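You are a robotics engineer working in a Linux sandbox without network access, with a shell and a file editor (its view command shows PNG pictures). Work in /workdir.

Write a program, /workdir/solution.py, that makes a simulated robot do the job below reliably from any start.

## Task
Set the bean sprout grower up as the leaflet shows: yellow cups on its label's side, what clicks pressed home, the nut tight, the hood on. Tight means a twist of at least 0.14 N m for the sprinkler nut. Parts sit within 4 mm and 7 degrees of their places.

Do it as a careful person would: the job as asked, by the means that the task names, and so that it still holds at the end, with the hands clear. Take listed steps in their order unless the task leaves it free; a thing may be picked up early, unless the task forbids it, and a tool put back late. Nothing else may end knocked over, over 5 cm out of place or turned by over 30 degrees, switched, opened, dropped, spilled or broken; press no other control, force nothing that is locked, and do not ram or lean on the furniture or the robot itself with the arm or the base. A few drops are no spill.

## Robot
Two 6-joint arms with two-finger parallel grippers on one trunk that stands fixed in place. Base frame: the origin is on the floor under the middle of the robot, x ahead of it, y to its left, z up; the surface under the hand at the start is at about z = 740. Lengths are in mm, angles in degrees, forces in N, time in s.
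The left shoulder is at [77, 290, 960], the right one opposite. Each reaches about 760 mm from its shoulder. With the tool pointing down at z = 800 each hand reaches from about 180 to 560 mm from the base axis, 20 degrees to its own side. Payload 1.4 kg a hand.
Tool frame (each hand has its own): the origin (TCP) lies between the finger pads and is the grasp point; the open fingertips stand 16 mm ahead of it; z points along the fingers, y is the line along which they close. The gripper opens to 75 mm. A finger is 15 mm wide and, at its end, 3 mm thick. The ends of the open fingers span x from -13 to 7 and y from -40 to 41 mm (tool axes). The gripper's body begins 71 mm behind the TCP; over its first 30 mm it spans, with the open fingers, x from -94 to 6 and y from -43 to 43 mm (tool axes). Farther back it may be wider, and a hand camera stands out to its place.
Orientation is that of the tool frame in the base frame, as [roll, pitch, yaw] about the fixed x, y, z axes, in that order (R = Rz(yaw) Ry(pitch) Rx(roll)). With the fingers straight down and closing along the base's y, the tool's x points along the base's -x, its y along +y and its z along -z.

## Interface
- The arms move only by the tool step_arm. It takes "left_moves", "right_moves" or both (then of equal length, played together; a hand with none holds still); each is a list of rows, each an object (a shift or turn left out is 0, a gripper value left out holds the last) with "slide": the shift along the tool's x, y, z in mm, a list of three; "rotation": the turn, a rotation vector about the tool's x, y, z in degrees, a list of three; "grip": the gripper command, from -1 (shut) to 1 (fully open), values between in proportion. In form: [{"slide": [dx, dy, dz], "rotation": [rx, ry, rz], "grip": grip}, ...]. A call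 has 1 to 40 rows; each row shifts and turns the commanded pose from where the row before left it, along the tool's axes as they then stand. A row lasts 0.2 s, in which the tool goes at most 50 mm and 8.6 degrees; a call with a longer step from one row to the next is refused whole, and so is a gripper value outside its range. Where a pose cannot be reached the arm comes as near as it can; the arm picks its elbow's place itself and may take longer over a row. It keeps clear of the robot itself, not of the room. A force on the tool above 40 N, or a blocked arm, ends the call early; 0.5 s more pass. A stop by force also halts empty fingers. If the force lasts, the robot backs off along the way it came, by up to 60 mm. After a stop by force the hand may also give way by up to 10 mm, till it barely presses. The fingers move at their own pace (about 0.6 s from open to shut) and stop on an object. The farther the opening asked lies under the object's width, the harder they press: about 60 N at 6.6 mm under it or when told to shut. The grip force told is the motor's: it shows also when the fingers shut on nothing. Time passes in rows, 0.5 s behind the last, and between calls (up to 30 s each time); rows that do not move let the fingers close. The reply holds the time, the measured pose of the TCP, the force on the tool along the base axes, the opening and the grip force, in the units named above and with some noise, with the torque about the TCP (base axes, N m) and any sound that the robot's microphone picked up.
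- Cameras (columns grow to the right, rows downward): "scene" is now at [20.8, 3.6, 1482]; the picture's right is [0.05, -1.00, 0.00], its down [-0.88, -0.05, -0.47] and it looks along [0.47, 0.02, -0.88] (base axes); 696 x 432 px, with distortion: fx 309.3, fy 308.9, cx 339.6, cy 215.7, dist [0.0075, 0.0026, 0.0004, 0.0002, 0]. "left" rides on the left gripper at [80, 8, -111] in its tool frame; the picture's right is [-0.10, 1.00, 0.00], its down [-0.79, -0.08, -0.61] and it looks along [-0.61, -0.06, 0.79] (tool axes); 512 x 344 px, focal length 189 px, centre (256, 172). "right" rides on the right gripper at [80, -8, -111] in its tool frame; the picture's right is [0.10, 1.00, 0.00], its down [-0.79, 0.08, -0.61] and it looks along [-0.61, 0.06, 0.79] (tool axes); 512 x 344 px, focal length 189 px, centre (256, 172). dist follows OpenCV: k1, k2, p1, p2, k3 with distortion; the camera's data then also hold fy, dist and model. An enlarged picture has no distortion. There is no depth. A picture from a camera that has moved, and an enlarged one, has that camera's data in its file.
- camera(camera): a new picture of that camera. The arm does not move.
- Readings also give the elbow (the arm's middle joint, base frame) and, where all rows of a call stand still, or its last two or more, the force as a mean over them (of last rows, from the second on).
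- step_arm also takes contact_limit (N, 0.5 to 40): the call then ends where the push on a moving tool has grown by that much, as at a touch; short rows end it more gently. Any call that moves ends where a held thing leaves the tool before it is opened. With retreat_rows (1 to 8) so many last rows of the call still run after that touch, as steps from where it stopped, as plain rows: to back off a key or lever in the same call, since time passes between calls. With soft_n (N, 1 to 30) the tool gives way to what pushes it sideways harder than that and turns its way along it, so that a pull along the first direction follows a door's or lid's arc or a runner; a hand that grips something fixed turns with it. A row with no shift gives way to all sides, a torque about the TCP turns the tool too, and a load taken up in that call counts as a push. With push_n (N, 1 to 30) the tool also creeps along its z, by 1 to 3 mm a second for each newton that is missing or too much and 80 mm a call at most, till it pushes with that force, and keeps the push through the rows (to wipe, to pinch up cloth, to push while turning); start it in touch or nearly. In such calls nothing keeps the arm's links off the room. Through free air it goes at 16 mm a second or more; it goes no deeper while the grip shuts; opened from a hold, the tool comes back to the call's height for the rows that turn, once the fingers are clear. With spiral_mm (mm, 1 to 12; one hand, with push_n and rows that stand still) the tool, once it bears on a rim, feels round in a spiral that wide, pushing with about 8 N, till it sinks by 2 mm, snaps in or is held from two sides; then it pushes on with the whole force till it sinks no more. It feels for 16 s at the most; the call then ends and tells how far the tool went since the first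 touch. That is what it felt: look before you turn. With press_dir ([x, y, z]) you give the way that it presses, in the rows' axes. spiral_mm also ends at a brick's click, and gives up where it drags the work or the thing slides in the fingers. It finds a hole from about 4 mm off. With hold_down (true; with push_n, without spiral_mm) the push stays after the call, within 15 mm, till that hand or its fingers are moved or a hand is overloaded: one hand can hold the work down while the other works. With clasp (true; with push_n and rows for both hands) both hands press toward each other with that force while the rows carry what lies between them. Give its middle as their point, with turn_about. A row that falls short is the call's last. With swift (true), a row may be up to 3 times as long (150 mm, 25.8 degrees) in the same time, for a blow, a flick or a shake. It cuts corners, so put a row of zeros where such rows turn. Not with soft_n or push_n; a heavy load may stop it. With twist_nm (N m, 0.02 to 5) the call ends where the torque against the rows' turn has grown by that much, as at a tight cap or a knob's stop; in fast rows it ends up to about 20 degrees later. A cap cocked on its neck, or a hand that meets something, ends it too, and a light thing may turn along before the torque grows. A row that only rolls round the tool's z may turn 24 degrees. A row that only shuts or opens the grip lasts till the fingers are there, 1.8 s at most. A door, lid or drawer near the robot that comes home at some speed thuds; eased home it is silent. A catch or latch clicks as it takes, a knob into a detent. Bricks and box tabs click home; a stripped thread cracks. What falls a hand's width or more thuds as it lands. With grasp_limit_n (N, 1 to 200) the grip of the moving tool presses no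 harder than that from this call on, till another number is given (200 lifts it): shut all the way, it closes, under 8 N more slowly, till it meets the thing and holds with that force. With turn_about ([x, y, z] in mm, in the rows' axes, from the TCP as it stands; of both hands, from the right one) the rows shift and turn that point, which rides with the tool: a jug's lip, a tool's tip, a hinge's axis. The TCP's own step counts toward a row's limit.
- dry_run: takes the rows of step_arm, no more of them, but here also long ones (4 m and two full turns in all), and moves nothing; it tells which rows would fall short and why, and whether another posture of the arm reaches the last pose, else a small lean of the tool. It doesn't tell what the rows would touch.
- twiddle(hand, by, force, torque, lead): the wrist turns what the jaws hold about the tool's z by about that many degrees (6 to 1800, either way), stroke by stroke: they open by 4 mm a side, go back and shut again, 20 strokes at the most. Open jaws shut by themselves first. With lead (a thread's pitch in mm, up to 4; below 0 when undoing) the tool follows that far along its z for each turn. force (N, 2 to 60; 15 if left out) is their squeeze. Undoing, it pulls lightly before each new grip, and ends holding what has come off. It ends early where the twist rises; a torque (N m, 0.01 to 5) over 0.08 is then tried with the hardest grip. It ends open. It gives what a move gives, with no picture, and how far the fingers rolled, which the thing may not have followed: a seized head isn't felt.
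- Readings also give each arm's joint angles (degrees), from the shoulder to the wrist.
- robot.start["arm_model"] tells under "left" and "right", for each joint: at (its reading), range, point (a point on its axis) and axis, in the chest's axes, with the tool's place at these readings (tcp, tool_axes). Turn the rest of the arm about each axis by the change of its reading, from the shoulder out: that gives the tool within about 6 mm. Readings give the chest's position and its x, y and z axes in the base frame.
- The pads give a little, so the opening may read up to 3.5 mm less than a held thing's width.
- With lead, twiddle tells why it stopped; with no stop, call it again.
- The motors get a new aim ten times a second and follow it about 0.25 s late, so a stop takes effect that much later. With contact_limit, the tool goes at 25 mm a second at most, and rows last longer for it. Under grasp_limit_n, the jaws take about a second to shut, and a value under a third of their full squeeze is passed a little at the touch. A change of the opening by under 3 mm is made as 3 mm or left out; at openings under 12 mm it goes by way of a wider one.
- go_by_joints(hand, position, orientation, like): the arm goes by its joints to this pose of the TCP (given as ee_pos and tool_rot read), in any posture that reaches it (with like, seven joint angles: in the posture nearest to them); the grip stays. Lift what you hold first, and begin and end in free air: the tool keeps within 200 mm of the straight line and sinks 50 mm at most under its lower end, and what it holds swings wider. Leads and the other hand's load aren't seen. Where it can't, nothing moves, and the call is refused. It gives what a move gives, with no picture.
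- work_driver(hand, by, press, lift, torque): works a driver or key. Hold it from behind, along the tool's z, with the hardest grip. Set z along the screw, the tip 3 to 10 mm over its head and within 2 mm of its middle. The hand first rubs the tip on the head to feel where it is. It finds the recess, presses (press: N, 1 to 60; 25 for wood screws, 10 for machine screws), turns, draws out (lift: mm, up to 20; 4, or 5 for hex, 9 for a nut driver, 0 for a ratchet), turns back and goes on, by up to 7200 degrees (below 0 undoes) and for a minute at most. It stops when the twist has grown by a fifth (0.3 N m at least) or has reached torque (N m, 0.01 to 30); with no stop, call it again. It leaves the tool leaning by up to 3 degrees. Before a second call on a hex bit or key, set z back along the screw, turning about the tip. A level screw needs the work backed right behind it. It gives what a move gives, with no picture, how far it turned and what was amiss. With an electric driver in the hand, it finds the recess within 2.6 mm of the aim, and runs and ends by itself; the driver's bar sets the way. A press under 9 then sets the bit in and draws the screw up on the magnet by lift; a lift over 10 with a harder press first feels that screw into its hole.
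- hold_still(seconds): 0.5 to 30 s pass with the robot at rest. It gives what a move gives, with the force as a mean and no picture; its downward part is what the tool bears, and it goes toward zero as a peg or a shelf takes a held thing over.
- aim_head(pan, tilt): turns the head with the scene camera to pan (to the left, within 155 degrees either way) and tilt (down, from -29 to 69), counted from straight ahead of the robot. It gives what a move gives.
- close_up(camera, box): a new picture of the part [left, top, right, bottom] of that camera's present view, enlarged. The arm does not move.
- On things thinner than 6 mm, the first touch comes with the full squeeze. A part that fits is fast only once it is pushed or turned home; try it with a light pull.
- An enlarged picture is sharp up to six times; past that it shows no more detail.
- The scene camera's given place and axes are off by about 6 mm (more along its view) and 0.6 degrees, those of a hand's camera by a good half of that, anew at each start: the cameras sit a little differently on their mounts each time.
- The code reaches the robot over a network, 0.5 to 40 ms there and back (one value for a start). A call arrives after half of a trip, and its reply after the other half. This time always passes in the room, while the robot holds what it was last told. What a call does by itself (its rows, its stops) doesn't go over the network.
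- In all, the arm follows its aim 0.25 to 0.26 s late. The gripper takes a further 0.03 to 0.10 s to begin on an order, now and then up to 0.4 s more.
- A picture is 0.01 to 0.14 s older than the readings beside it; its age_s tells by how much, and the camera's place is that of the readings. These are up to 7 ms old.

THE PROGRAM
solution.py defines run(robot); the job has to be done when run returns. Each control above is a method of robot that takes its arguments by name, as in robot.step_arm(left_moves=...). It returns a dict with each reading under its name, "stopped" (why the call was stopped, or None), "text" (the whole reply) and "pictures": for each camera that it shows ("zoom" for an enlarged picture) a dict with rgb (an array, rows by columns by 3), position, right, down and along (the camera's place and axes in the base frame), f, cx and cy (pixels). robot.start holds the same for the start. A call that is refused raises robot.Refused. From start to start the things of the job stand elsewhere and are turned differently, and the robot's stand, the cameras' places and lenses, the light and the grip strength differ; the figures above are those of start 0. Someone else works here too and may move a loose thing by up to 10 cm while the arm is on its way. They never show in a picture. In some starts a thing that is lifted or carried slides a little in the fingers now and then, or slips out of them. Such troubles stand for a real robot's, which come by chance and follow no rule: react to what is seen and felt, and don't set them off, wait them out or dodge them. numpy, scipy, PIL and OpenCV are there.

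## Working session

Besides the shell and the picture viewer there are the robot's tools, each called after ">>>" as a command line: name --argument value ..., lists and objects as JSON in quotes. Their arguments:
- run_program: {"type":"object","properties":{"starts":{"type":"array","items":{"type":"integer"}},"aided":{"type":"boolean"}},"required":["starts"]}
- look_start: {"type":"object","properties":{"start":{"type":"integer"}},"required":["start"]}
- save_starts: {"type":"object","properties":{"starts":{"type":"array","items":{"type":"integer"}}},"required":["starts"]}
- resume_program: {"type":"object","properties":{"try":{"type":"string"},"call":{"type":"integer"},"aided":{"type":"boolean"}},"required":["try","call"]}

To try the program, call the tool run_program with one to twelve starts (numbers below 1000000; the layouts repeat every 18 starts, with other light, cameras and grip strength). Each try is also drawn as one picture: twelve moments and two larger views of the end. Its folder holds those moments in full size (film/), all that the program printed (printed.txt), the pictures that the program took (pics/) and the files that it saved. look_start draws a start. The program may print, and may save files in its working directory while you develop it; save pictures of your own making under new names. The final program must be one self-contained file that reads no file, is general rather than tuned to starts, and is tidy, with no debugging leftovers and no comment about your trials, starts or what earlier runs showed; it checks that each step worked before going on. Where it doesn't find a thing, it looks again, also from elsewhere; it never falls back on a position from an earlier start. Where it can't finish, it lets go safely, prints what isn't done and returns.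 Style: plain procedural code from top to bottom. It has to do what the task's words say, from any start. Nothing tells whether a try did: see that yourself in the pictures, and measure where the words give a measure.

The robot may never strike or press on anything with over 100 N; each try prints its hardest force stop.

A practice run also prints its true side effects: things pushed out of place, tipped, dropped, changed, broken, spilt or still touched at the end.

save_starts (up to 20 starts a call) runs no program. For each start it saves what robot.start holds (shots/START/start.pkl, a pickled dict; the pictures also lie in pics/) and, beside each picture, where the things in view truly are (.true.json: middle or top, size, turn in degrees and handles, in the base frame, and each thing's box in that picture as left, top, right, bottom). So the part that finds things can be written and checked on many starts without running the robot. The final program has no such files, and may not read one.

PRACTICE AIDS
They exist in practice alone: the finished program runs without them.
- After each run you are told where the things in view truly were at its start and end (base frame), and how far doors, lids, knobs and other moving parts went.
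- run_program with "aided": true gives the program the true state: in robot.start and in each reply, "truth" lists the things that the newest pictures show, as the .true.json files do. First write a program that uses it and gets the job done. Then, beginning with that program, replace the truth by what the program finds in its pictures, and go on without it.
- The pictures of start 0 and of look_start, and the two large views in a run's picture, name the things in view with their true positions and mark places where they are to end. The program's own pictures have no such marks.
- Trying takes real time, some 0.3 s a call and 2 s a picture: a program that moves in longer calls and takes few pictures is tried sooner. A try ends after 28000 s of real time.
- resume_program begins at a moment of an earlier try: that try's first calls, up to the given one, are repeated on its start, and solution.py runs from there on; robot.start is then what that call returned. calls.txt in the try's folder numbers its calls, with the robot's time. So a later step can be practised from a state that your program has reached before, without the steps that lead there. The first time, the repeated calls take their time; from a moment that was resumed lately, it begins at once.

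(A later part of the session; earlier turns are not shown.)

```bash
cd /workdir && ls && wc -l src/* && cat build.sh && cat src/7_job.py
```

```text
build.sh
dev
pics
runs
shots
solution.py
src
src_v1
start0
  120 src/1_kin.py
  246 src/2_vis.py
  122 src/3_parts.py
  250 src/4_arm.py
  139 src/5_look.py
  329 src/6_survey.py
  591 src/7_job.py
 1797 total
#!/bin/sh
# usage: build.sh [extra python appended]
cd /workdir
cat src/1_kin.py src/2_vis.py src/3_parts.py src/4_arm.py src/5_look.py src/6_survey.py src/7_job.py dev/hooks.py > solution.py
echo "STOP = ${STOP:-99}" >> solution.py
for f in "$@"; do cat $f >> solution.py; done
python3 -c "import solution"
if [ -n "$STATE" ]; then echo "STATE = '$(base64 -w0 $STATE)'" >> solution.py; fi

# ---------------------------------------------------------------- choosing a grip

LEANS = np.arange(-35, 56, 5)
SPARE = 14          # how much wider than a part the fingers open


def grip_pose(kind, yaw, lean):
    """The tool's pose in the part's frame, with the lowest corner of the fingertips at the part's tip height."""
    part, lean = PARTS[kind], np.asarray(lean, float)
    c, s = np.cos(np.radians(lean)), np.sin(np.radians(lean))
    height = part['tips'] + np.max([(z - 9) * c + x * s for x, z in ((4.2, 16), (6, 11), (-7, 16), (-22, -4))], 0)
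    at = np.stack([part['out'] + 0 * height, 0 * height, height], -1)
    return frame(R=turn(2, yaw)) @ tool_pose(at, 0, lean) @ frame([0, 0, -9])


def awkwardness(arm, poses, lift, width, things):
    """How ill each tool pose suits, with the way back along the fingers and a lift (inf: it cannot be done)."""
    ways = [poses, poses @ frame([0, 0, -40]), shifted(poses, lift * UP)]
    q, room = joints(arm, np.array(ways))
    room = room.min(0)
    cost = np.where(room > 2, 0.3 * np.maximum(16 - room, 0) ** 2 + (q[0, ..., 4] / 14) ** 2 + (q[0, ..., 5] / 35) ** 2, np.inf)
    cost += np.maximum(165 - (poses @ arm['mount'])[..., 0, 3], 0)
    able = np.isfinite(cost)
    if able.any():
        gap = np.min([gaps(T[able], hand_balls(arm['hand'], width), things) for T in ways], 0)
        cost[able] += np.where(gap.min(1) > 0.3, (np.maximum(12 - gap, 0) ** 2).sum(1), np.inf)
    return cost


def choose_grip(arm, thing, seat, rise):
    """The best grip for taking a thing to its seat: its cost, the grip, and the seat turned to suit the arm."""
    part = PARTS[thing['kind']]
    yaws = np.arange(0, 360, 6 if part['facets'] == 36 else 5)
    grips = grip_pose(thing['kind'], yaws, LEANS[:, None])
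    others, width = in_the_way(arm, thing), part['width'] + SPARE
    take = awkwardness(arm, thing['pose'] @ grips, part['free'] + 8, width, others + [thing])
    take[:, yaws % part['facets'] != 0] = np.inf
    put = awkwardness(arm, seat @ grips, rise, width, others + [dict(thing, pose=seat)])
    same = (yaws[:, None] - yaws) % part['repeat'] == 0
    cost = np.where(same, take[:, :, None] + put[:, None], np.inf) + (((LEANS - 22) / 5) ** 2)[:, None, None]
    lean, at_take, at_put = np.unravel_index(cost.argmin(), cost.shape)
    note('grip', arm['hand'], thing['name'], 'lean', LEANS[lean], 'yaw', yaws[at_take], yaws[at_put], 'cost %.0f %.0f %.0f' % (cost.min(), take[lean, at_take], put[lean, at_put]))  #D
    return cost.min(), grips[lean, at_take], yaws[at_put] - yaws[at_take]


# ---------------------------------------------------------------- taking and fitting a part

def take(arm, thing, grip):
    """Grip a part and lift it. Where it is not as expected, look for it from here and give False."""
    part, shape = PARTS[thing['kind']], SHAPES[thing['kind']]
    width, slant = min(part['width'] + SPARE, 75), 1 if tilt(thing['pose']) < 1 else 4
    park_others(arm)
    travel(arm, thing['pose'] @ grip @ frame([0, 0, -40]), width)
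    doubt = [3, 3, 4 if thing['kind'] == 'cross' or slant > 1 else 1.5, slant, slant, 2]
    T = sight(arm, hand_view(arm, outline(thing), 22), shape, thing['pose'], doubt, screens(arm, thing), 0.42, 35)
    if T is None:
        seek_again(arm, thing)
        return False
    thing['pose'] = T
    straight(arm, T @ grip @ frame([0, 0, -6]))
    view = hand_view(arm, outline(thing), 6)
    T, score, _ = locate(view, shape, [thing['pose']], 5, [1.5, 1.5, 1.5, 0.5, 0.5, 0.7], screens(arm, thing), 1)
    show('near', view, [(shape, T)], screens(arm, thing), score, (inv(thing['pose']) @ T)[:3, 3], (inv(T @ grip) @ tool(arm))[:3, 3])  #D
    if score < 0.3:
        raise Trouble('the %s is not between the fingers' % thing['name'])
    thing['pose'] = T
    settle(arm, T @ grip)
    set_fingers(arm, 0, part['squeeze'])
    note('width', arm['width'])  #D
    if not part['width'] - 8 < arm['width'] < part['width'] + 2.5:
        set_fingers(arm, width)
        raise Trouble('the fingers did not close on the %s' % thing['name'])
    seen = inv(tool(arm)) @ thing['pose']
    pads = apply(seen, grip[:3, 3] + 9 * grip[:3, 2])
    square_on = rotmat(np.degrees(np.cross(seen[:3, :3] @ grip[:3, 1] if part['facets'] > 5 else
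                                           unit(np.array([0, 1, 0]) - seen[:3, 2] * seen[1, 2]), [0, 1, 0])))
    arm['held'], arm['grip'], arm['taken'] = thing, inv(frame(pads * [1, 0, 1], square_on) @ frame(-pads) @ seen), tool(arm)
    straight(arm, shifted(tool(arm), (part['free'] + 8) * (T[:3, 2] if tilt(T) < 8 else UP)), 8)
    check_load(arm)
    return True


def seek_again(arm, thing):
    forget(thing)
    look_about(arm, 0.5)
    if thing['name'] in missing():
        raise Trouble('the %s is not where it was' % thing['name'])


def let_go(arm):
    thing = arm['held']
    thing['pose'] = tool(arm) @ inv(arm['grip'])
    arm['held'] = None
    set_fingers(arm, min(PARTS[thing['kind']]['width'] + SPARE, 75))
    straight(arm, tool(arm) @ frame([0, 0, -40]))


def put_down(arm, T):
    """Lower the tool to a pose at which what it holds stands on something, and let go."""
    travel(arm, shifted(T, (PARTS[arm['held']['kind']]['free'] + 12) * UP))
    straight(arm, shifted(T, -5 * UP), 5, free=False)
    press(arm, apply(tool(arm), [0, 0, 9]), 0)
    let_go(arm)


def free_spots(thing):
    """Places on the board or the table with room for a part and the fingers."""
    view, board, radius = SCENE['lens'], THINGS['board'], np.linalg.norm(part_balls(thing['kind'])[:, :2], axis=1).max()
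    spots = lattice(range(210, 640, 30), range(-630, 631, 30), BOARD)
    inside = ([170, 410] - np.abs(apply(inv(board['pose']), spots)[:, :2])).min(1)
    spots[inside < 0, 2] = TABLE
    others = [t for t in THINGS.values() if t is not thing and t['kind'] not in ('table', 'board')]
    room = gaps(frame(spots + 8 * UP), np.zeros((1, 4)), others).min(1)
    plain = sample(view, painted(view, 'ground'), spots[:, None] + ring(radius + 20, 0, 16))[0].mean(1) > 0.85
    good = plain & (np.abs(inside) > radius + 12) & (room > radius + 20)
    return spots[good], np.maximum(radius + 50 - room[good], 0) + np.maximum(radius + 35 - np.abs(inside[good]), 0)


def choose_move(arm, thing):
    """The best way to stand a part up within easy reach, or else to lay it down on the way there: cost, grip, tool pose."""
    part, (spots, cramped) = PARTS[thing['kind']], free_spots(thing)
    out = (spots - shoulder(arm['hand']))[:, :2]
    cramped = cramped + (np.maximum(np.linalg.norm(out, axis=1) - 380, 0) / 10) ** 2
    near = np.argsort(cramped)[:24]
    yaws, leans, width = np.arange(0, 360, part['facets']), np.arange(-180, 180, 5), min(part['width'] + SPARE, 75)
    slants = {s: s * s / 10 for s in ((0,) if thing['kind'] == 'riser' else (-20, -10, 0, 10, 20))}
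    if tilt(thing['pose']) > 45:
        slants.update({side * s: (300 if tilt(thing['pose']) < 135 else 100) + (s - 90) ** 2 / 10 for s in (80, 90, 100, 110) for side in (1, -1)})
    headings = np.degrees(np.arctan2(out[near, 1], out[near, 0])) + np.array([-40, 0, 40])[:, None]
    others, balls, best = in_the_way(arm, thing), part_balls(thing['kind']), (np.inf, None, None)
    for depth in (9, 12):
        grips = frame(R=turn(2, yaws)) @ tool_pose([part['out'], 0, part['waist']], 0, leans[:, None]) @ frame([0, 0, -depth])
        poses, take_cost = thing['pose'] @ grips, np.full(grips.shape[:2], np.inf)
        sensible = (poses[..., 2, 2] < -0.5) & (np.abs(poses[..., 2, 1]) < 0.4)
        take_cost[sensible] = awkwardness(arm, poses[sensible], part['free'] + 8, width, others + [thing]) + 5 * (depth - 9)
        for lean, costs, row in zip(leans, take_cost, grips):
            for slant, penalty in slants.items():
                lean_down = (lean - slant + 180) % 360 - 180
                if costs.min() + penalty < best[0] and -45 <= lean_down <= 60 and len(near):
                    held = tool_pose([0, 0, 0], 0, lean_down) @ inv(row[costs.argmin()])
                    offset = apply(held, [0, 0, half_height(thing['kind'])]) * [1, 1, 0] + (apply(held, balls[:, :3])[:, 2].min() - 2) * UP
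                    downs = frame(spots[near], turn(2, headings)) @ tool_pose(-offset, 0, lean_down)
                    cost = costs.min() + penalty + cramped[near] + awkwardness(arm, downs, 25, width, others)
                    if cost.min() < best[0]:
                        best = cost.min(), row[costs.argmin()], downs.reshape(-1, 4, 4)[cost.argmin()]
                        DEV['move'] = (lean, slant, lean_down, depth, costs.min())  #D
    note('move', arm['hand'], thing['name'], '%.0f' % best[0], DEV.pop('move', None), None if best[2] is None else best[2][:3, 3])  #D
    return best


def restage(thing):
    """Move a part that no single grip takes to its seat."""
    cost, grip, down, arm = min(((*choose_move(arm, thing), arm) for arm in ARMS.values()), key=lambda plan: plan[0])
    if not np.isfinite(cost):
        raise Trouble('no hand can take the %s' % thing['name'])
    if take(arm, thing, grip):
        goal = down @ inv(grip) @ arm['grip']
        put_down(arm, frame(goal[:3, 3], down[:3, :3]))
        seek_again(arm, thing)


def landing(arm, tip, height):
    """The joints and the place of a point on the tool, once the shoulder alone has lowered it to a height."""
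    q = arm['q'].copy()
    for _ in range(3):
        point = apply(tool(arm, q), tip)
        q[1] += (height - point[2]) / rates(arm, point, q)[2, 1]
    return q, point


def line_up(arm, mouth, play):
    """Trim the wrist until lowering the shoulder would bring the part's foot onto the mouth."""
    tip = inv(arm['grip'])[:3, 3]
    for _ in range(12):
        q, point = landing(arm, tip, mouth[2])
        miss = (mouth - point)[:2]
        note('line', miss, 'gap %.1f' % (apply(tool(arm), tip)[2] - mouth[2]))  #D
        if np.linalg.norm(miss) < play:
            return
        J = rates(arm, point, q)
        J = J[:2] - np.outer(J[:2, 1], J[2] / J[2, 1])
        step = np.zeros(6)
        step[[3, 4]] = np.linalg.solve(J[:, [3, 4]], miss)
        if abs(step[4]) < 0.3:
            step[4], step[[3, 5]] = 0, np.linalg.solve(J[:, [3, 5]], miss)
        nudge(arm, np.clip(step, -2, 2) * (np.abs(step) * np.linalg.norm(J, axis=0) > 0.55 * play))


def poise(arm, seat, height, drop):
    """Bring the part to where the shoulder alone lowers it, by drop mm, to this height over its seat."""
    over = seat @ frame([0, 0, height])
    q = joints(arm, over @ arm['grip'])[0]
    q[1] += drop / rates(arm, over[:3, 3], q)[2, 1]
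    straight(arm, tool(arm, q), 8)


def lower(arm, height):
    """Lower the part's foot to a height by the shoulder alone, so that the other joints' friction holds them."""
    aim = landing(arm, inv(arm['grip'])[:3, 3], height)[0] + arm['sag'] + np.eye(6)[1] * arm['band']
    send(arm, list(np.linspace(arm['q'] + arm['sag'], aim, 5)) + [aim])


def height_over(arm, seat):
    return (inv(seat) @ tool(arm) @ inv(arm['grip']))[2, 3]


def look_at_work(arm, base):
    """Find the base and the held part afresh."""
    wide = sight_grower(arm, outline(base), 10)
    near = check_load(arm)
    blockers = screens(arm, base)
    T, score, info = refine([wide, near], SHAPES[base['kind']], base['pose'], [1, 1, 0.5, 0.3, 0.3, 0.5], blockers, (5, 4, 3, 3, 2, 2))
    show('base', wide, [(SHAPES[base['kind']], T)], blockers, score, (inv(base['pose']) @ T)[:3, 3], np.sqrt(np.diag(np.linalg.inv(info + 1e-2 * np.eye(6)))))  #D
    return T


def press_home(arm, most):
    """Press what the fingers hold down, harder and harder till it clicks, and ease off."""
    for force in (3, 6, 10, 15, 20, 25, 30):
        if force <= most and not clicked():
            press(arm, apply(tool(arm), [0, 0, 9]), force)
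            note('press', force, tool(arm)[:3, 3])  #D
    press(arm, apply(tool(arm), [0, 0, 9]), 0)


def centre_up(arm, base, place):
    """Shift a part that has play on its seat to the middle."""
    for _ in range(3):
        seat = look_at_work(arm, base) @ place
        note('centre', (inv(seat) @ arm['held']['pose'])[:3, 3])  #D
        if np.linalg.norm((inv(seat) @ arm['held']['pose'])[:2, 3]) < 1.4:
            return
        poise(arm, seat, 0, 4)
        line_up(arm, seat[:3, 3], 0.7)
        lower(arm, seat[2, 3] - 3)
        press(arm, seat[:3, 3], 0)


def insert(arm, base, place):
    """Bring the held part into its place, which is given in the frame of the base."""
    thing = arm['held']
    kind, entry = thing['kind'], PARTS[thing['kind']]['entry']
    travel(arm, base['pose'] @ place @ frame([0, 0, entry + 22]) @ arm['grip'])
    check_load(arm)
    sight_grower(arm, outline(THINGS['tank']))
    for _ in range(5):
        goal = base['pose'] @ place @ arm['grip']
        if gaps(goal[None], hand_balls(arm['hand'], arm['width']), in_the_way(arm)).min() < -1.5:
            raise Trouble('the %s has slid too far in the fingers' % thing['name'])
        HEARD.clear()
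        poise(arm, base['pose'] @ place, entry, 6.5)
        seat = look_at_work(arm, base) @ place
        mouth = apply(seat, [0, 0, entry])
        line_up(arm, mouth, PARTS[kind]['play'])
        lower(arm, mouth[2] - 9)
        where(arm, seat, 'lowered')  #D
        if height_over(arm, seat) > entry - 4:
            press_home(arm, 3)
            where(arm, seat, 'pushed')  #D
        if height_over(arm, seat) > entry - 3 and not clicked():
            feel_in(arm)
            where(arm, seat, 'felt')  #D
        if height_over(arm, seat) > entry - 3 and not clicked():
            continue
        if not clicked():
            straight(arm, seat @ frame([0, 0, -2]) @ arm['grip'], 6, free=False)
            where(arm, seat, 'down')  #D
        if height_over(arm, seat) > 6 and not clicked():
            feel_in(arm)
            where(arm, seat, 'felt')  #D
        press_home(arm, 30 if kind in CLICKING else 3)
        where(arm, seat, 'eased')  #D
        if clicked() if kind in CLICKING else height_over(arm, seat) < 4:
            if kind in ('deck', 'cup'):
                centre_up(arm, base, place)
            return
    raise Trouble('the %s does not go in' % thing['name'])


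def seated(view, kind, seat, blockers, reach=6):
    """The pose of a part, if the view shows it on its seat."""
    depths, yaws = ((0, -4, -7.5), (0, 9, 18, 27)) if kind == 'nut' else ((0,), (0,))
    guesses = [seat @ frame([0, 0, z], turn(2, yaw)) for z in depths for yaw in yaws]
    T, score, _ = locate(view, SHAPES[kind], guesses, reach, [2, 2, 3, 1.5, 1.5, 3], blockers)
    off = inv(seat) @ T
    heights = apply(off, ring(SOLIDS[kind][0][4], 0, 8))[:, 2]
    show('placed', view, [(SHAPES[kind], T)], blockers, score, off[:3, 3], rotvec(off[:3, :3]))  #D
    if score > 0.38 and np.linalg.norm(off[:2, 3]) < 3.8 and heights.max() < 4.5 and heights.min() > min(depths) - 6:
        yaw = heading(off) if kind in ('deck', 'cross', 'nut', 'hood') else 0
        return seat @ frame([off[0, 3], off[1, 3], off[2, 3] * (kind == 'nut')], turn(2, yaw))


def fit(name, base, place):
    """Take the handiest loose part of this name to its seat. Gives the part, or None if it only got nearer to that."""
    kind, loose = name.split()[-1], [t for t in named(name) if not t['fitted']]
    if not loose:
        raise Trouble('no %s is found' % name)
    rise = PARTS[kind]['entry'] + (110 if kind == 'hood' else 22)
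    plans = [(*choose_grip(arm, thing, base['pose'] @ place, rise), arm, thing) for thing in loose for arm in ARMS.values()]
    cost, grip, yaw, arm, thing = min(plans, key=lambda plan: plan[0])
    if not np.isfinite(cost):
        return restage(loose[0])
    if not take(arm, thing, grip):
        return None
    if kind == 'hood':
        cover(arm, base['pose'] @ place @ frame(R=turn(2, yaw)))
        let_go(arm)
        view, blockers = grower_view(np.concatenate([hand_faces(arm), faces_of([thing])])), hand_faces(arm)
    else:
        insert(arm, base, place @ frame(R=turn(2, yaw)))
        let_go(arm)
        view = hand_view(arm, outline(thing), 25)
        view['pose'] = sight_grower(arm, outline(THINGS['tank']))['pose']
        blockers = np.zeros((0, 3, 3))
    T = seated(view, kind, base['pose'] @ place, np.concatenate([blockers, screens(arm, thing)]))
    if T is None:
        raise Trouble('the %s does not sit right' % name)
    thing.update(pose=T, fitted=True)
    return thing


# ---------------------------------------------------------------- the nut

NUT_OPEN = 42


def choose_stroke():
    """The arm, the lean, the first heading and the length of the best stroke for turning the nut."""
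    yaws, leans, options = np.arange(-180, 180, 3), np.arange(20, 51, 5), []
    things = [t for t in THINGS.values() if t['kind'] not in ('nut', 'cross', 'riser')]
    for arm in ARMS.values():
        for lean in leans:
            poses = frame(THINGS['nut']['pose'][:3, 3]) @ grip_pose('nut', yaws, lean + 0 * yaws)
            able = (joints(arm, poses)[1] > 8) & (gaps(poses, hand_balls(arm['hand'], NUT_OPEN), things).min(1) > 5)
            for span in np.split(yaws[able], np.flatnonzero(np.diff(yaws[able]) > 3) + 1):
                if len(span) > 14:
                    length = min(np.ptp(span), 162)
                    options.append((length - 2 * lean + 0.01 * np.ptp(span), arm, lean, span.mean() + length / 2, length))
    if not options:
        raise Trouble('no arm can turn the nut')
    return max(options, key=lambda option: option[0])[1:]


def look_at_nut(arm):
    """Find the nut and the cross afresh. Gives the gap that is left between them."""
    nut, cross = THINGS['nut'], THINGS['cross']
    view, height = hand_view(arm, outline(cross), 6), nut['pose'][2, 3] - cross['pose'][2, 3]
    N, score, _ = locate(view, SHAPES['nut'], [nut['pose'] @ frame(R=turn(2, a)) for a in (0, 9, 18, 27)], 12,
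                         [2, 2, 2, 0.3, 0.3, 6], hand_faces(arm), 4, 5)
    show('nut', view, [(SHAPES['nut'], N)], hand_faces(arm), score, (inv(nut['pose']) @ N)[:3, 3], heading(N))  #D
    nut['pose'] = N
    C, cross_score, _ = locate(view, SHAPES['cross'], N @ frame([0, 0, -height], turn(2, np.arange(0, 90, 4))), 2.5,
                               [0.1, 0.1, 2, 0.3, 0.3, 4], screens(arm, cross), 3, 5)
    shift = C[:3, 3] - cross['pose'][:3, 3]
    show('cross', view, [(SHAPES['cross'], C)], screens(arm, cross), cross_score, shift, heading(C))  #D
    if min(score, cross_score) < 0.35:
        raise Trouble('the nut and the cross are not seen on the riser')
    for thing in fitted():
        thing['pose'] = shifted(thing['pose'], shift)
    nut['pose'], cross['pose'] = (frame(T[:3, 3], turn(2, heading(T))) for T in (N, C))
    return N[2, 3] - C[2, 3] - 10


def stroke(arm, lean, first, end, most, rate):
    """Grip the nut by the flats nearest to the first heading and turn it on, by rate degrees a row.

    Gives the twist that is read at the end."""
    nut = THINGS['nut']['pose']
    middle, yaw = nut[:3, 3] + 1.2 * UP, first - (first - heading(nut)) % 36
    angles = np.linspace(0, min(most, yaw - end), 2 + int(min(most, yaw - end) / rate))
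    poses = frame(middle) @ grip_pose('nut', yaw - angles, lean + 0 * angles)
    settle(arm, poses[0])
    set_fingers(arm, 0, 25 if rate > 4 else 50)
    if not 23 < arm['width'] < 32:
        raise Trouble('the fingers did not close on the nut')
    glide(arm, joints(arm, poses[1:])[0], rest=0, free=False)
    twist = arm['twist']
    note('stroke %.0f by %.0f rate %.1f twist %.2f w %.1f' % (yaw, angles[-1], rate, twist, arm['width']), DEV['reply'][arm['hand'] + '_wrist_force'], arm['aim'] - arm['q'], 'dz %.1f' % (tool(arm)[2, 3] - poses[-1, 2, 3]))  #D
    send(arm, [arm['aim']] * 5)
    press(arm, middle, 0)
    if HEARD[-1:] == ['pop']:
        press_home(arm, 25)
    set_fingers(arm, NUT_OPEN)
    back = np.linspace(yaw - angles[-1], first - 18, 2 + int(abs(first - 18 - yaw + angles[-1]) / 7))
    glide(arm, joints(arm, frame(middle + 3 * UP) @ grip_pose('nut', back, lean + 0 * back))[0])
    return twist


def tighten():
    """Run the nut down till it is tight; the riser then turns along, until the cross is square with the tank."""
    arm, lean, first, length = choose_stroke()
    note('strokes', arm['hand'], lean, first, length)  #D
    park_others(arm)
    start = grip_pose('nut', first - 18, lean)
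    travel(arm, frame(THINGS['nut']['pose'][:3, 3]) @ start @ frame([0, 0, -40]), NUT_OPEN)
    sight_grower(arm, outline(THINGS['tank']))
    straight(arm, frame(THINGS['nut']['pose'][:3, 3] + 4 * UP) @ start)
    idle, tight = [], False
    for _ in range(60):
        if tight:
            sight_grower(arm, outline(THINGS['tank']), 0)
        gap = look_at_nut(arm)
        skew = (heading(THINGS['cross']['pose']) - heading(THINGS['tank']['pose']) + 3) % 90 - 3
        robot = arm['robot']; truth_nut(robot, gap, skew)  #D
        if tight and skew < 3:
            return straight(arm, tool(arm) @ frame([0, 0, -40]))
        twist = stroke(arm, lean, first, first - length, skew if tight else length, 7 if gap > 1 and not tight else 2.5)
        if twist > (np.median(idle) if len(idle) > 2 else 0.1) + 0.2 and gap < 2.5:
            tight = True
        elif gap > 1:
            idle.append(twist)
    raise Trouble('the nut does not get tight')


# ---------------------------------------------------------------- the hood

def grower_view(blockers):
    """A picture from the scene camera, with that camera's pose set by the grower."""
    tank = THINGS['tank']['pose']
    view = scene_view(apply(tank, np.vstack([oblong(92, 92, z) for z in (0, 190)])), 14)
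    T, score, _ = locate(view, grower_shape(), [tank], 14, [6, 6, 2, 0.2, 0.2, 1.5], blockers)
    show('scenetank', view, [(grower_shape(), T)], blockers, score, (inv(tank) @ T)[:3, 3], rotvec((inv(tank) @ T)[:3, :3]))  #D
    if score < 0.25:
        raise Trouble('the grower is not seen')
    return dict(view, pose=tank @ inv(T) @ view['pose'])


def see_hood(arm, reach):
    """Learn from the scene camera how the held hood stands over the tank."""
    hood = arm['held']
    hood['pose'] = tool(arm) @ inv(arm['grip'])
    view = grower_view(np.concatenate([hand_faces(arm), faces_of([hood])]))
    if hood['pose'][2, 3] > BOARD + 100:
        view = dict(scene_view(outline(hood), 8 + reach), pose=view['pose'])
    blockers = np.concatenate([hand_faces(arm), faces_of(fitted())])
    draws = np.random.default_rng(0).normal(size=(8, 3)) * reach / 8
    guesses = [hood['pose']] + [hood['pose'] @ frame([0, 0, 0], rotmat(w)) for w in draws]
    H, score, _ = locate(view, SHAPES['hood'], guesses, reach, np.array([1, 1, 1, 0.5, 0.5, 0.5]) * reach / 3, blockers)
    show('scenehood', view, [(SHAPES['hood'], H)], blockers, score, (inv(hood['pose']) @ H)[:3, 3], (inv(THINGS['tank']['pose']) @ H)[:3, 3], rotvec((inv(THINGS['tank']['pose']) @ H)[:3, :3]))  #D
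    if score < 0.3:
        raise Trouble('the hood is not seen over the tank')
    hood['pose'], arm['grip'] = H, inv(H) @ tool(arm)


def misfit(thing, seat):
    """How far the corners of a thing lie from where they would on the seat: sideways, and upward."""
    corners = oblong(90, 90, 0)
    miss = apply(inv(seat) @ thing['pose'], corners) - corners
    return np.abs(miss[:, :2]).max(), miss[:, 2].max()


def cover(arm, seat):
    """Lower the hood over the grower onto the tank's shoulder."""
    hood = arm['held']
    travel(arm, seat @ frame([0, 0, 115]) @ arm['grip'], margin=15)
    see_hood(arm, 24)
    straight(arm, seat @ frame([0, 0, 110]) @ arm['grip'], 8)
    for _ in range(4):
        for _ in range(5):
            straight(arm, seat @ frame([0, 0, 21]) @ arm['grip'], 8)
            see_hood(arm, 9)
            note('misfit', misfit(hood, seat))  #D
            if misfit(hood, seat)[0] < 2:
                break
        straight(arm, seat @ frame([0, 0, -2]) @ arm['grip'], 4, free=False)
        where(arm, seat, 'down')  #D
        if height_over(arm, seat) > 5:
            feel_in(arm)
            where(arm, seat, 'felt')  #D
        HEARD.clear()
        press_home(arm, 10)
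        see_hood(arm, 9)
        note('misfit', misfit(hood, seat))  #D
        if max(misfit(hood, seat)) < 4:
            return
    raise Trouble('the hood does not go on')


# ---------------------------------------------------------------- the job

HOLES = {'far left': (40, 40), 'far right': (40, -40), 'near left': (-40, 40), 'near right': (-40, -40)}
# step: the part, the step whose part it sits on, and where (x runs from the label's side to the far side)
STEPS = {'drain cap': ('cap', 'tank', (0, -48, 6.5)), 'pump': ('pump', 'tank', (0, 0, 6.5)),
         'deck': ('deck', 'tank', (0, 0, 40)), 'riser': ('riser', 'deck', (0, 0, -14)),
         **{hole + ' cup': ('green cup' if x > 0 else 'yellow cup', 'deck', (x, y, -7.5)) for hole, (x, y) in HOLES.items()},
         **{hole + ' weight': ('weight', hole + ' cup', (0, 0, 40)) for hole in HOLES},
         'cross': ('cross', 'riser', (0, 0, 82)), 'nut': ('nut', 'riser', (0, 0, 99.5)), 'hood': ('hood', 'tank', (0, 0, 36))}


def get_bearings(arm):
    """Calibrate an arm and its camera on the fingers and the tank."""
    park_others(arm)
    find_mount(arm)
    middle = apply(THINGS['tank']['pose'], [0, 0, 150])
    out = middle[:2] - shoulder(arm['hand'])[:2]
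    poses = tool_pose(middle - 40 * np.r_[unit(out), 0], np.degrees(np.arctan2(out[1], out[0])), np.arange(15, 55, 3))
    travel(arm, poses[np.argmax(joints(arm, poses)[1] > 8)], margin=50)
    sight_grower(arm, outline(THINGS['tank']), 40)
    sight_grower(arm, outline(THINGS['tank']), 5)
    note('bias', arm['bias'])  #D
    arm['ready'] = True


def clear_hands():
    """Put back whatever is still held, and take both hands out of the way."""
    for arm in ARMS.values():
        order(arm, 'hold_still', seconds=0.5)
        if arm['astray']:
            relax(arm)
        thing = arm['held']
        if thing is not None and arm['width'] < PARTS[thing['kind']]['width'] - 9:
            arm['held'] = None
            forget(thing)
        elif thing is not None and thing['kind'] in CLICKING and clicked():
            let_go(arm)
        elif thing is not None:
            straight(arm, shifted(tool(arm), 15 * UP), 6)
            put_down(arm, arm['taken'])
        elif arm['squeeze'] > 5:
            set_fingers(arm, arm['width'] + SPARE)
        park(arm)


def take_stock(step, done, failures):
    """Find everything afresh; the part of the step in hand may have come to sit on its seat."""
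    name, base, at = STEPS[step]
    clear_hands()
    for thing in named(name):
        if not any(thing is other for other in done.values()):
            forget(thing)
    if base in done and (name not in CLICKING or clicked()):
        T = seated(grower_view(None), name.split()[-1], done[base]['pose'] @ frame(at), faces_of(fitted()))
        if T is not None:
            add(name, T)['fitted'] = True
    order(ARMS['left'], 'aim_head', pan=0, tilt=56) if 'board' not in THINGS else None
    survey(0.55 - 0.02 * failures)
    done['tank'] = THINGS['tank']
    for arm in ARMS.values():
        if not arm['ready']:
            get_bearings(arm)
    if missing():
        search()


def advance(step, done):
    """Go on with a step."""
    name, base, at = STEPS[step]
    sitting = [t for t in named(name) if t['fitted'] and not any(t is other for other in done.values())]
    thing = sitting[0] if sitting else fit(name, done[base], frame(at))
    if thing is not None:
        if name == 'nut':
            checkpoint('nuton', done)  #D
            tighten()
        done[step] = thing
        HEARD.clear()
        checkpoint(step, done)  #D


def run(robot):
    begin_log(robot)  #D
    SCENE['robot'], done, sure = robot, {}, False
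    for hand in SIDE:
        ARMS[hand] = new_arm(robot, hand)
    add('robot', frame())
    add('table', frame([500, 0, TABLE]))
    sure = resume(robot, done)  #D
    for step in STEPS:
        if list(STEPS).index(step) >= STOP: break  #D
        for failures in range(9):
            if step in done:
                break
            note('=====', step)  #D
            try:
                if not sure:
                    take_stock(step, done, failures)
                    report(robot)  #D
                sure = True
                advance(step, done)
            except Trouble as trouble:
                print('%s: %s' % (step, trouble))
                note('TROUBLE', trouble)  #D
                sure = False
        if step not in done:
            print('Not done:', ', '.join(step for step in STEPS if step not in done))
            break
    for _ in range(3):
        try:
            return clear_hands()
        except Trouble as trouble:
            print('Clearing the hands:', trouble)
```

```bash
cd /workdir && cat src/1_kin.py src/4_arm.py
```

```text
import numpy as np
import cv2
from scipy.spatial.transform import Rotation

# ---------------------------------------------------------------- poses (mm, degrees)

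def turn(axis, deg):
    """Rotation matrices about x, y or z (axis 0, 1, 2), for one angle or an array of them."""
    a = np.radians(np.asarray(deg, float))
    R = np.zeros(a.shape + (3, 3))
    i, j = (axis + 1) % 3, (axis + 2) % 3
    R[..., axis, axis] = 1
    R[..., i, i] = R[..., j, j] = np.cos(a)
    R[..., j, i] = np.sin(a)
    R[..., i, j] = -np.sin(a)
    return R


def frame(p=(0, 0, 0), R=np.eye(3)):
    p, R = np.asarray(p, float), np.asarray(R, float)
    T = np.zeros(np.broadcast_shapes(p.shape[:-1], R.shape[:-2]) + (4, 4))
    T[..., :3, :3], T[..., :3, 3], T[..., 3, 3] = R, p, 1
    return T


def inv(T):
    return np.linalg.inv(T)


def apply(T, points):
    return np.asarray(points, float) @ T[:3, :3].T + T[:3, 3]


def unit(v):
    v = np.asarray(v, float)
    return v / np.maximum(np.linalg.norm(v, axis=-1, keepdims=True), 1e-12)


def rotvec(R):
    return Rotation.from_matrix(R).as_rotvec(degrees=True)


def rotmat(w):
    return Rotation.from_rotvec(np.array(w, float), degrees=True).as_matrix()


def shifted(T, d):
    return frame(T[..., :3, 3] + d, T[..., :3, :3])


def between(A, B, shares):
    """Poses on the straight way from A to B."""
    s = np.asarray(shares, float)[:, None]
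    w = rotvec(A[:3, :3].T @ B[:3, :3])
    return frame(A[:3, 3] + s * (B[:3, 3] - A[:3, 3]), A[:3, :3] @ rotmat(s * w))


def tool_pose(p, yaw, lean):
    """Fingers down and closing level; lean > 0 tips them away from the hand's camera."""
    return frame(p, turn(2, yaw) @ turn(1, 180 - np.asarray(lean, float)))


# ---------------------------------------------------------------- the arms' kinematics

SIDE = {'left': 1, 'right': -1}
UPPER_ARM, FOREARM, WRIST_DROP = 264.0, np.array([245.0, 0, 60.0]), 74.0
WRIST_TO_TCP = np.array([43.8, 0, 166.25])
JOINT_LOW = np.array([-140, -88, 2, -88, -88, -118.0])
JOINT_HIGH = np.array([140, 118, 175, 88, 88, 118.0])


def shoulder(hand):
    return np.array([60.2, 0.1 + 300 * SIDE[hand], 960.0])


def chain(hand, q):
    """The tool's pose, and a point on and the direction of each joint's axis."""
    q = np.asarray(q, float)
    R1 = turn(2, q[..., 0])
    R4 = R1 @ turn(1, q[..., 1] + q[..., 2] + q[..., 3] - 180)
    R5 = R4 @ turn(0, q[..., 4])
    R = R5 @ turn(2, q[..., 5]) @ turn(1, 180)
    p2 = shoulder(hand) + 20 * R1[..., 0]
    p3 = p2 + UPPER_ARM * (R1 @ turn(1, q[..., 1]))[..., 2]
    p4 = p3 + R1 @ turn(1, q[..., 1] + q[..., 2] - 90) @ FOREARM
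    p5 = p4 - WRIST_DROP * R4[..., 2]
    points = np.stack([shoulder(hand) + 0 * p2, p2, p3, p4, p5, p5], -2)
    axes = np.stack([R1[..., 2], R1[..., 1], R1[..., 1], R1[..., 1], R4[..., 0], R5[..., 2]], -2)
    return frame(p5 + R @ WRIST_TO_TCP, R), points, axes


def forward(hand, q):
    return chain(hand, q)[0]


def jacobian(hand, q, point):
    """Motion of a point that rides with the tool (mm) and the tool's turn (rad), per radian of each joint."""
    _, points, axes = chain(hand, q)
    return np.vstack([np.cross(axes, point - points).T, axes.T])


def inverse(hand, T):
    """Joint angles for tool poses, and the degrees that are left to the nearest limit (below 0: out of reach)."""
    R = T[..., :3, :3] @ turn(1, 180)
    w = T[..., :3, 3] - T[..., :3, :3] @ WRIST_TO_TCP - shoulder(hand)
    q1 = np.degrees(np.arctan2(w[..., 1], w[..., 0]))
    R = turn(2, -q1) @ R
    pitch = np.arctan2(R[..., 0, 2], R[..., 2, 2])
    q5 = np.degrees(np.arcsin(np.clip(-R[..., 1, 2], -1, 1)))
    q6 = np.degrees(np.arctan2(R[..., 1, 0], R[..., 1, 1]))
    out = np.hypot(w[..., 0], w[..., 1]) - 20 + WRIST_DROP * np.sin(pitch)
    up = w[..., 2] + WRIST_DROP * np.cos(pitch)
    fore, span = np.linalg.norm(FOREARM), np.hypot(out, up)
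    bend = np.arccos(np.clip((span ** 2 - UPPER_ARM ** 2 - fore ** 2) / (2 * UPPER_ARM * fore), -1, 1))
    q2 = np.degrees(np.arctan2(out, up) - np.arctan2(fore * np.sin(bend), UPPER_ARM + fore * np.cos(bend)))
    q3 = np.degrees(bend + np.arctan2(FOREARM[2], FOREARM[0]))
    q = np.stack([q1, q2, q3, np.degrees(pitch) + 180 - q2 - q3, q5, q6], -1)
    room = np.minimum(q - JOINT_LOW, JOINT_HIGH - q).min(-1)
    return q, np.minimum(room, np.where(bend > 0, np.degrees(bend) - 10, UPPER_ARM + fore - span - 10))


# ---------------------------------------------------------------- moving the soft arms

ARMS, THINGS, SCENE, HEARD = {}, {}, {}, []
STIFFNESS = np.array([80, 80, 80, 10, 10, 10.0])     # N m per radian
MOST_SAG = np.array([0.3, 1.2, 1.2, 1.2, 0.6, 0.5])     # degrees
UP = np.array([0, 0, 1.0])


class Trouble(Exception):
    """A step did not go as it should."""


def told_pose(reply, hand):
    return frame(reply[hand + '_ee_pos'], Rotation.from_euler('xyz', reply[hand + '_tool_rot'], degrees=True).as_matrix())


def new_arm(robot, hand):
    """q: joints as read; aim: as ordered; sag and band: middle and half width of the lag that friction leaves;
    bias: what the readings of the joints and the arm's place are off by, and spread its covariance."""
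    T, view = told_pose(robot.start, hand), make_view(robot.start['pictures'][hand])
    q, mount = inverse(hand, T)[0], inv(T) @ view['pose']
    return dict(robot=robot, hand=hand, q=q, aim=q, width=robot.start[hand + '_width'], held=None, grip=None, ready=False, astray=True,
                sag=np.array([0, -0.2, -0.1, 0, 0, 0]), band=np.array([0.2, 1.3, 0.62, 0.75, 0.55, 0.6]),
                bias=np.zeros(9), spread=np.diag(np.square([1.2, 1.2, 1.2, 2.2, 2.2, 3.5, 6, 6, 4])),
                told_mount=mount, mount=mount, lens=view)


def tool(arm, q=None):
    """Where the tool truly is, at the present or other joint readings."""
    return shifted(forward(arm['hand'], (arm['q'] if q is None else q) + arm['bias'][:6]), arm['bias'][6:])


def joints(arm, T):
    """The joint readings at which the tool truly has these poses, and the room that is left."""
    q = inverse(arm['hand'], shifted(T, -arm['bias'][6:]))
    read = q[0] - arm['bias'][:6]
    limits = np.minimum(read - JOINT_LOW, JOINT_HIGH - read).min(-1)
    return read, np.minimum(np.minimum(q[1] + 3, limits), read[..., 2] - 22)


def rates(arm, point, q=None):
    """How a point that rides with the tool moves (mm) and the tool turns (degrees), per degree of each joint."""
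    J = jacobian(arm['hand'], (arm['q'] if q is None else q) + arm['bias'][:6], point - arm['bias'][6:])
    return np.vstack([np.radians(J[:3]), J[3:]])


def order(arm, control, **arguments):
    try:
        reply = getattr(arm['robot'], control)(**arguments)
    except arm['robot'].Refused as refusal:
        raise Trouble('%s was refused: %s' % (control, refusal))
    for each in ARMS.values():
        each['q'] = inverse(each['hand'], told_pose(reply, each['hand']))[0]
        each['width'], each['twist'] = reply[each['hand'] + '_width'], reply[each['hand'] + '_moment'][2]
        each['squeeze'] = reply[each['hand'] + '_finger_force']
    HEARD.extend(word for word in ('pop', 'snap', 'click') if word in str(reply.get('heard')))
    log_reply(arm, control, reply)  #D
    return reply


def relax(arm):
    """Set the arm's aim to where it is."""
    T = forward(arm['hand'], arm['q'] + arm['sag'])
    aim, arm['astray'] = arm['q'] + arm['sag'], True
    order(arm, 'go_by_joints', hand=arm['hand'], position=T[:3, 3].tolist(),
          orientation=Rotation.from_matrix(T[:3, :3]).as_euler('xyz', degrees=True).tolist())
    arm['aim'], arm['astray'] = aim, False


def send(arm, aims, width=None, pressing=False, **how):
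    """Order the joints through these aims, and the fingers to a width."""
    rows, pose = [], forward(arm['hand'], arm['aim'])
    for aim in aims:
        step = inv(pose) @ forward(arm['hand'], aim)
        elbow_pace = np.clip((min(aim[2], arm['aim'][2]) - 15) / 6.5, 1.5, 12)      # a stretched arm swings when hurried
        count = 1 + int(max(np.linalg.norm(step[:3, 3]) / 44, np.linalg.norm(rotvec(step[:3, :3])) / 7.6,
                            abs(aim[2] - arm['aim'][2]) / elbow_pace))
        for T in forward(arm['hand'], np.linspace(arm['aim'], aim, count + 1)[1:]):
            step, pose = (inv(pose) @ T).round(9), T
            rows.append(dict(slide=step[:3, 3].tolist(), rotation=rotvec(step[:3, :3]).tolist()))
        arm['aim'] = aim
    if width is not None:
        rows[0]['grip'] = float(np.clip(width / 37.5 - 1, -1, 1))
    for k in range(0, len(rows), 40):
        arm['astray'] = True
        reply = order(arm, 'step_arm', **{arm['hand'] + '_moves': rows[k:k + 40]}, **how)
        if reply['stopped']:
            relax(arm)
            if pressing:
                break
            raise Trouble('the %s arm was stopped: %s' % (arm['hand'], reply['stopped']))
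    if not pressing and (np.abs(arm['q'] - arm['aim']) > [5, 5, 5, 9, 9, 9]).any():
        raise Trouble('the %s arm fell short' % arm['hand'])
    arm['astray'] = False


def clicked():
    """Whether the last sound was that of a part going home."""
    return HEARD[-1:] in (['snap'], ['click'])


def learn_lag(arm, way):
    miss = np.clip(arm['aim'] - arm['q'] - arm['sag'] - way * arm['band'], -1.5, 1.5) * np.abs(way)
    arm['sag'] = np.clip(arm['sag'] + miss * np.where(np.abs(miss) > 0.35, 0.7, 0.35), -MOST_SAG, MOST_SAG)
    arm['band'] = np.maximum(arm['band'] + 0.1 * np.clip(miss, -0.3, 0.3) * way, 0.1)


def glide(arm, path, rest=2, width=None, free=True):
    """Take the joints along a path, each ordered ahead by its lag. free: nothing is touched at the end."""
    q, ahead, aims, run = arm['q'], arm['aim'] - arm['q'], [], np.zeros(6)
    for goal in path:
        way = np.sign(goal - q) * (np.abs(goal - q) > 0.02)
        ahead = np.where(way != 0, arm['sag'] + way * arm['band'], ahead)
        run = np.where(way * run < 0, 0, run) + goal - q
        aims.append(goal + ahead)
        q = goal
    send(arm, aims + aims[-1:] * rest, width)
    if free:
        learn_lag(arm, np.sign(run) * (np.abs(run) > 0.6))


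def straight(arm, T, stride=12, **how):
    """Move the tool along a straight line, stride mm a row."""
    here = tool(arm)
    step = inv(here) @ T
    count = 1 + int(max(np.linalg.norm(step[:3, 3]) / stride, np.linalg.norm(rotvec(step[:3, :3])) / 5))
    path, room = joints(arm, between(here, T, np.arange(1, count + 1) / count))
    if room.min() < -4:
        raise Trouble('out of the %s arm\'s reach' % arm['hand'])
    glide(arm, path, **how)


def settle(arm, T, tolerance=1.5):
    """Move the tool to a pose, and again where the pads come to rest too far off it."""
    for _ in range(4):
        straight(arm, T, 6)
        miss = apply(inv(T) @ tool(arm), [0, 0, 9]) - [0, 0, 9]
        note('miss', miss)  #D
        if np.abs(miss).max() < tolerance:
            return


def nudge(arm, step):
    """Turn some joints by a little while the others rest; a very small turn gets a run-up, to slide and not stick."""
    way, middle = np.sign(step), arm['q'] + arm['sag']
    small = way * (np.abs(step) < 0.45)
    run_up = [middle - small * (arm['band'] + 0.5)] * 2 if small.any() else []
    send(arm, run_up + [middle + step + way * arm['band']] * 4)
    learn_lag(arm, way)


def press(arm, point, force):
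    """Push straight down through a point that rides with the tool; a force of 0 takes the push off."""
    wind = np.degrees(np.degrees(rates(arm, point)[2]) * -force / 1000 / STIFFNESS)
    aim = arm['q'] + arm['sag'] + wind + np.clip(4 * wind, -arm['band'], arm['band'])
    send(arm, list(np.linspace(arm['aim'], aim, 4)[1:]) + [aim], pressing=True)


def feel_in(arm):
    """Feel round in a spiral until the held part sinks, and push it on."""
    down = -tool(arm)[2, :3]
    order(arm, 'step_arm', **{arm['hand'] + '_moves': [{}] * 5}, push_n=12, spiral_mm=4, press_dir=down.tolist())
    relax(arm)


def set_fingers(arm, width, squeeze=200):
    send(arm, [arm['aim']], width, grasp_limit_n=squeeze)


# ---------------------------------------------------------------- finding a way

def in_the_way(arm, *leave_out):
    return [t for t in THINGS.values() if t is not arm['held'] and not any(t is other for other in leave_out)]


def load_balls(arm):
    balls = hand_balls(arm['hand'], arm['width'])
    if arm['held'] is None:
        return balls
    load = part_balls(arm['held']['kind'])
    return np.vstack([balls, np.c_[apply(inv(arm['grip']), load[:, :3]), load[:, 3]]])


def backed_off(arm, T):
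    """Joint angles for the pose itself and for poses above it and nearer the shoulder."""
    inward = np.r_[unit(shoulder(arm['hand'])[:2] - T[:2, 3]), 0]
    q, room = joints(arm, shifted(T, np.array([up * UP + back * inward for up in (0, 35, 70, 110, 150, 200)
                                                for back in (0, 50, 120, -50)])))
    return np.vstack([q[:1], q[1:][room[1:] > 2]])


def spaced(arm, corners, stride):
    """Joint angles along the corners, the tool at most stride mm and a few degrees from one to the next."""
    poses, path = tool(arm, np.array(corners)), []
    for a, b, A, B in zip(corners, corners[1:], poses, poses[1:]):
        count = max(np.linalg.norm(B[:3, 3] - A[:3, 3]) / stride, np.linalg.norm(rotvec(A[:3, :3].T @ B[:3, :3])) / 7,
                    np.abs(b - a).max() / 9)
        path += list(np.linspace(a, b, int(np.ceil(count)) + 1)[1:])
    return np.array([corners[0]] + path)


def travel(arm, T, width=None, margin=22):
    """Take the tool to a pose by the shortest of some ways that keep clear of everything."""
    goal, room = joints(arm, T)
    if room < -4:
        raise Trouble('out of the %s arm\'s reach' % arm['hand'])
    balls, things = load_balls(arm), in_the_way(arm)
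    if width is not None:
        balls = np.vstack([balls, hand_balls(arm['hand'], width)])
    ends = np.array([tool(arm), T])
    end_gaps = gaps(ends, balls, things)

    def shortfall(a, b):
        poses = tool(arm, spaced(arm, [a, b], 16))
        away = np.linalg.norm(poses[:, None, :3, 3] - ends[:, :3, 3], axis=2)
        wanted = np.minimum((end_gaps + 0.3 * away[..., None] - 2).min(1), margin)
        return max(0, (wanted - gaps(poses, balls, things)).max())

    outs, ins = backed_off(arm, ends[0]), backed_off(arm, T)
    out_points, in_points = tool(arm, outs)[:, :3, 3], tool(arm, ins)[:, :3, 3]
    length = (np.linalg.norm(out_points - ends[0, :3, 3], axis=1)[:, None] + np.linalg.norm(in_points - T[:3, 3], axis=1)
              + np.linalg.norm(out_points[:, None] - in_points, axis=2))
    lack = np.maximum.outer([shortfall(arm['q'], q) for q in outs], [shortfall(q, goal) for q in ins])
    best, best_cost = None, np.inf
    for k in np.argsort(length + 60 * lack, axis=None)[:150]:
        i, j = np.unravel_index(k, length.shape)
        if length[i, j] + 60 * lack[i, j] >= best_cost:
            break
        lack[i, j] = max(lack[i, j], shortfall(outs[i], ins[j]))
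        if length[i, j] + 60 * lack[i, j] < best_cost:
            best, best_cost = (i, j), length[i, j] + 60 * lack[i, j]
    note('travel', arm['hand'], T[:3, 3], 'len %.0f lack %.1f' % (length[best], lack[best]))  #D
    if lack[best] > margin - 6:
        raise Trouble('no free way for the %s arm' % arm['hand'])
    path = spaced(arm, [arm['q'], outs[best[0]], ins[best[1]], goal], 40 if arm['held'] is None else 28)
    arm['sag'] = arm['sag'] / 2
    glide(arm, [*path[1:-1], *(goal + share * (path[-2:][0] - goal) for share in (0.4, 0.12, 0))], width=width, free=False)


def park(arm):
    T = tool_pose([230, 480 * SIDE[arm['hand']], 1020], 0, 0)
    if np.linalg.norm(tool(arm)[:3, 3] - T[:3, 3]) > 40:
        travel(arm, T)


def park_others(arm):
    for other in ARMS.values():
        if other is not arm:
            park(other)
```

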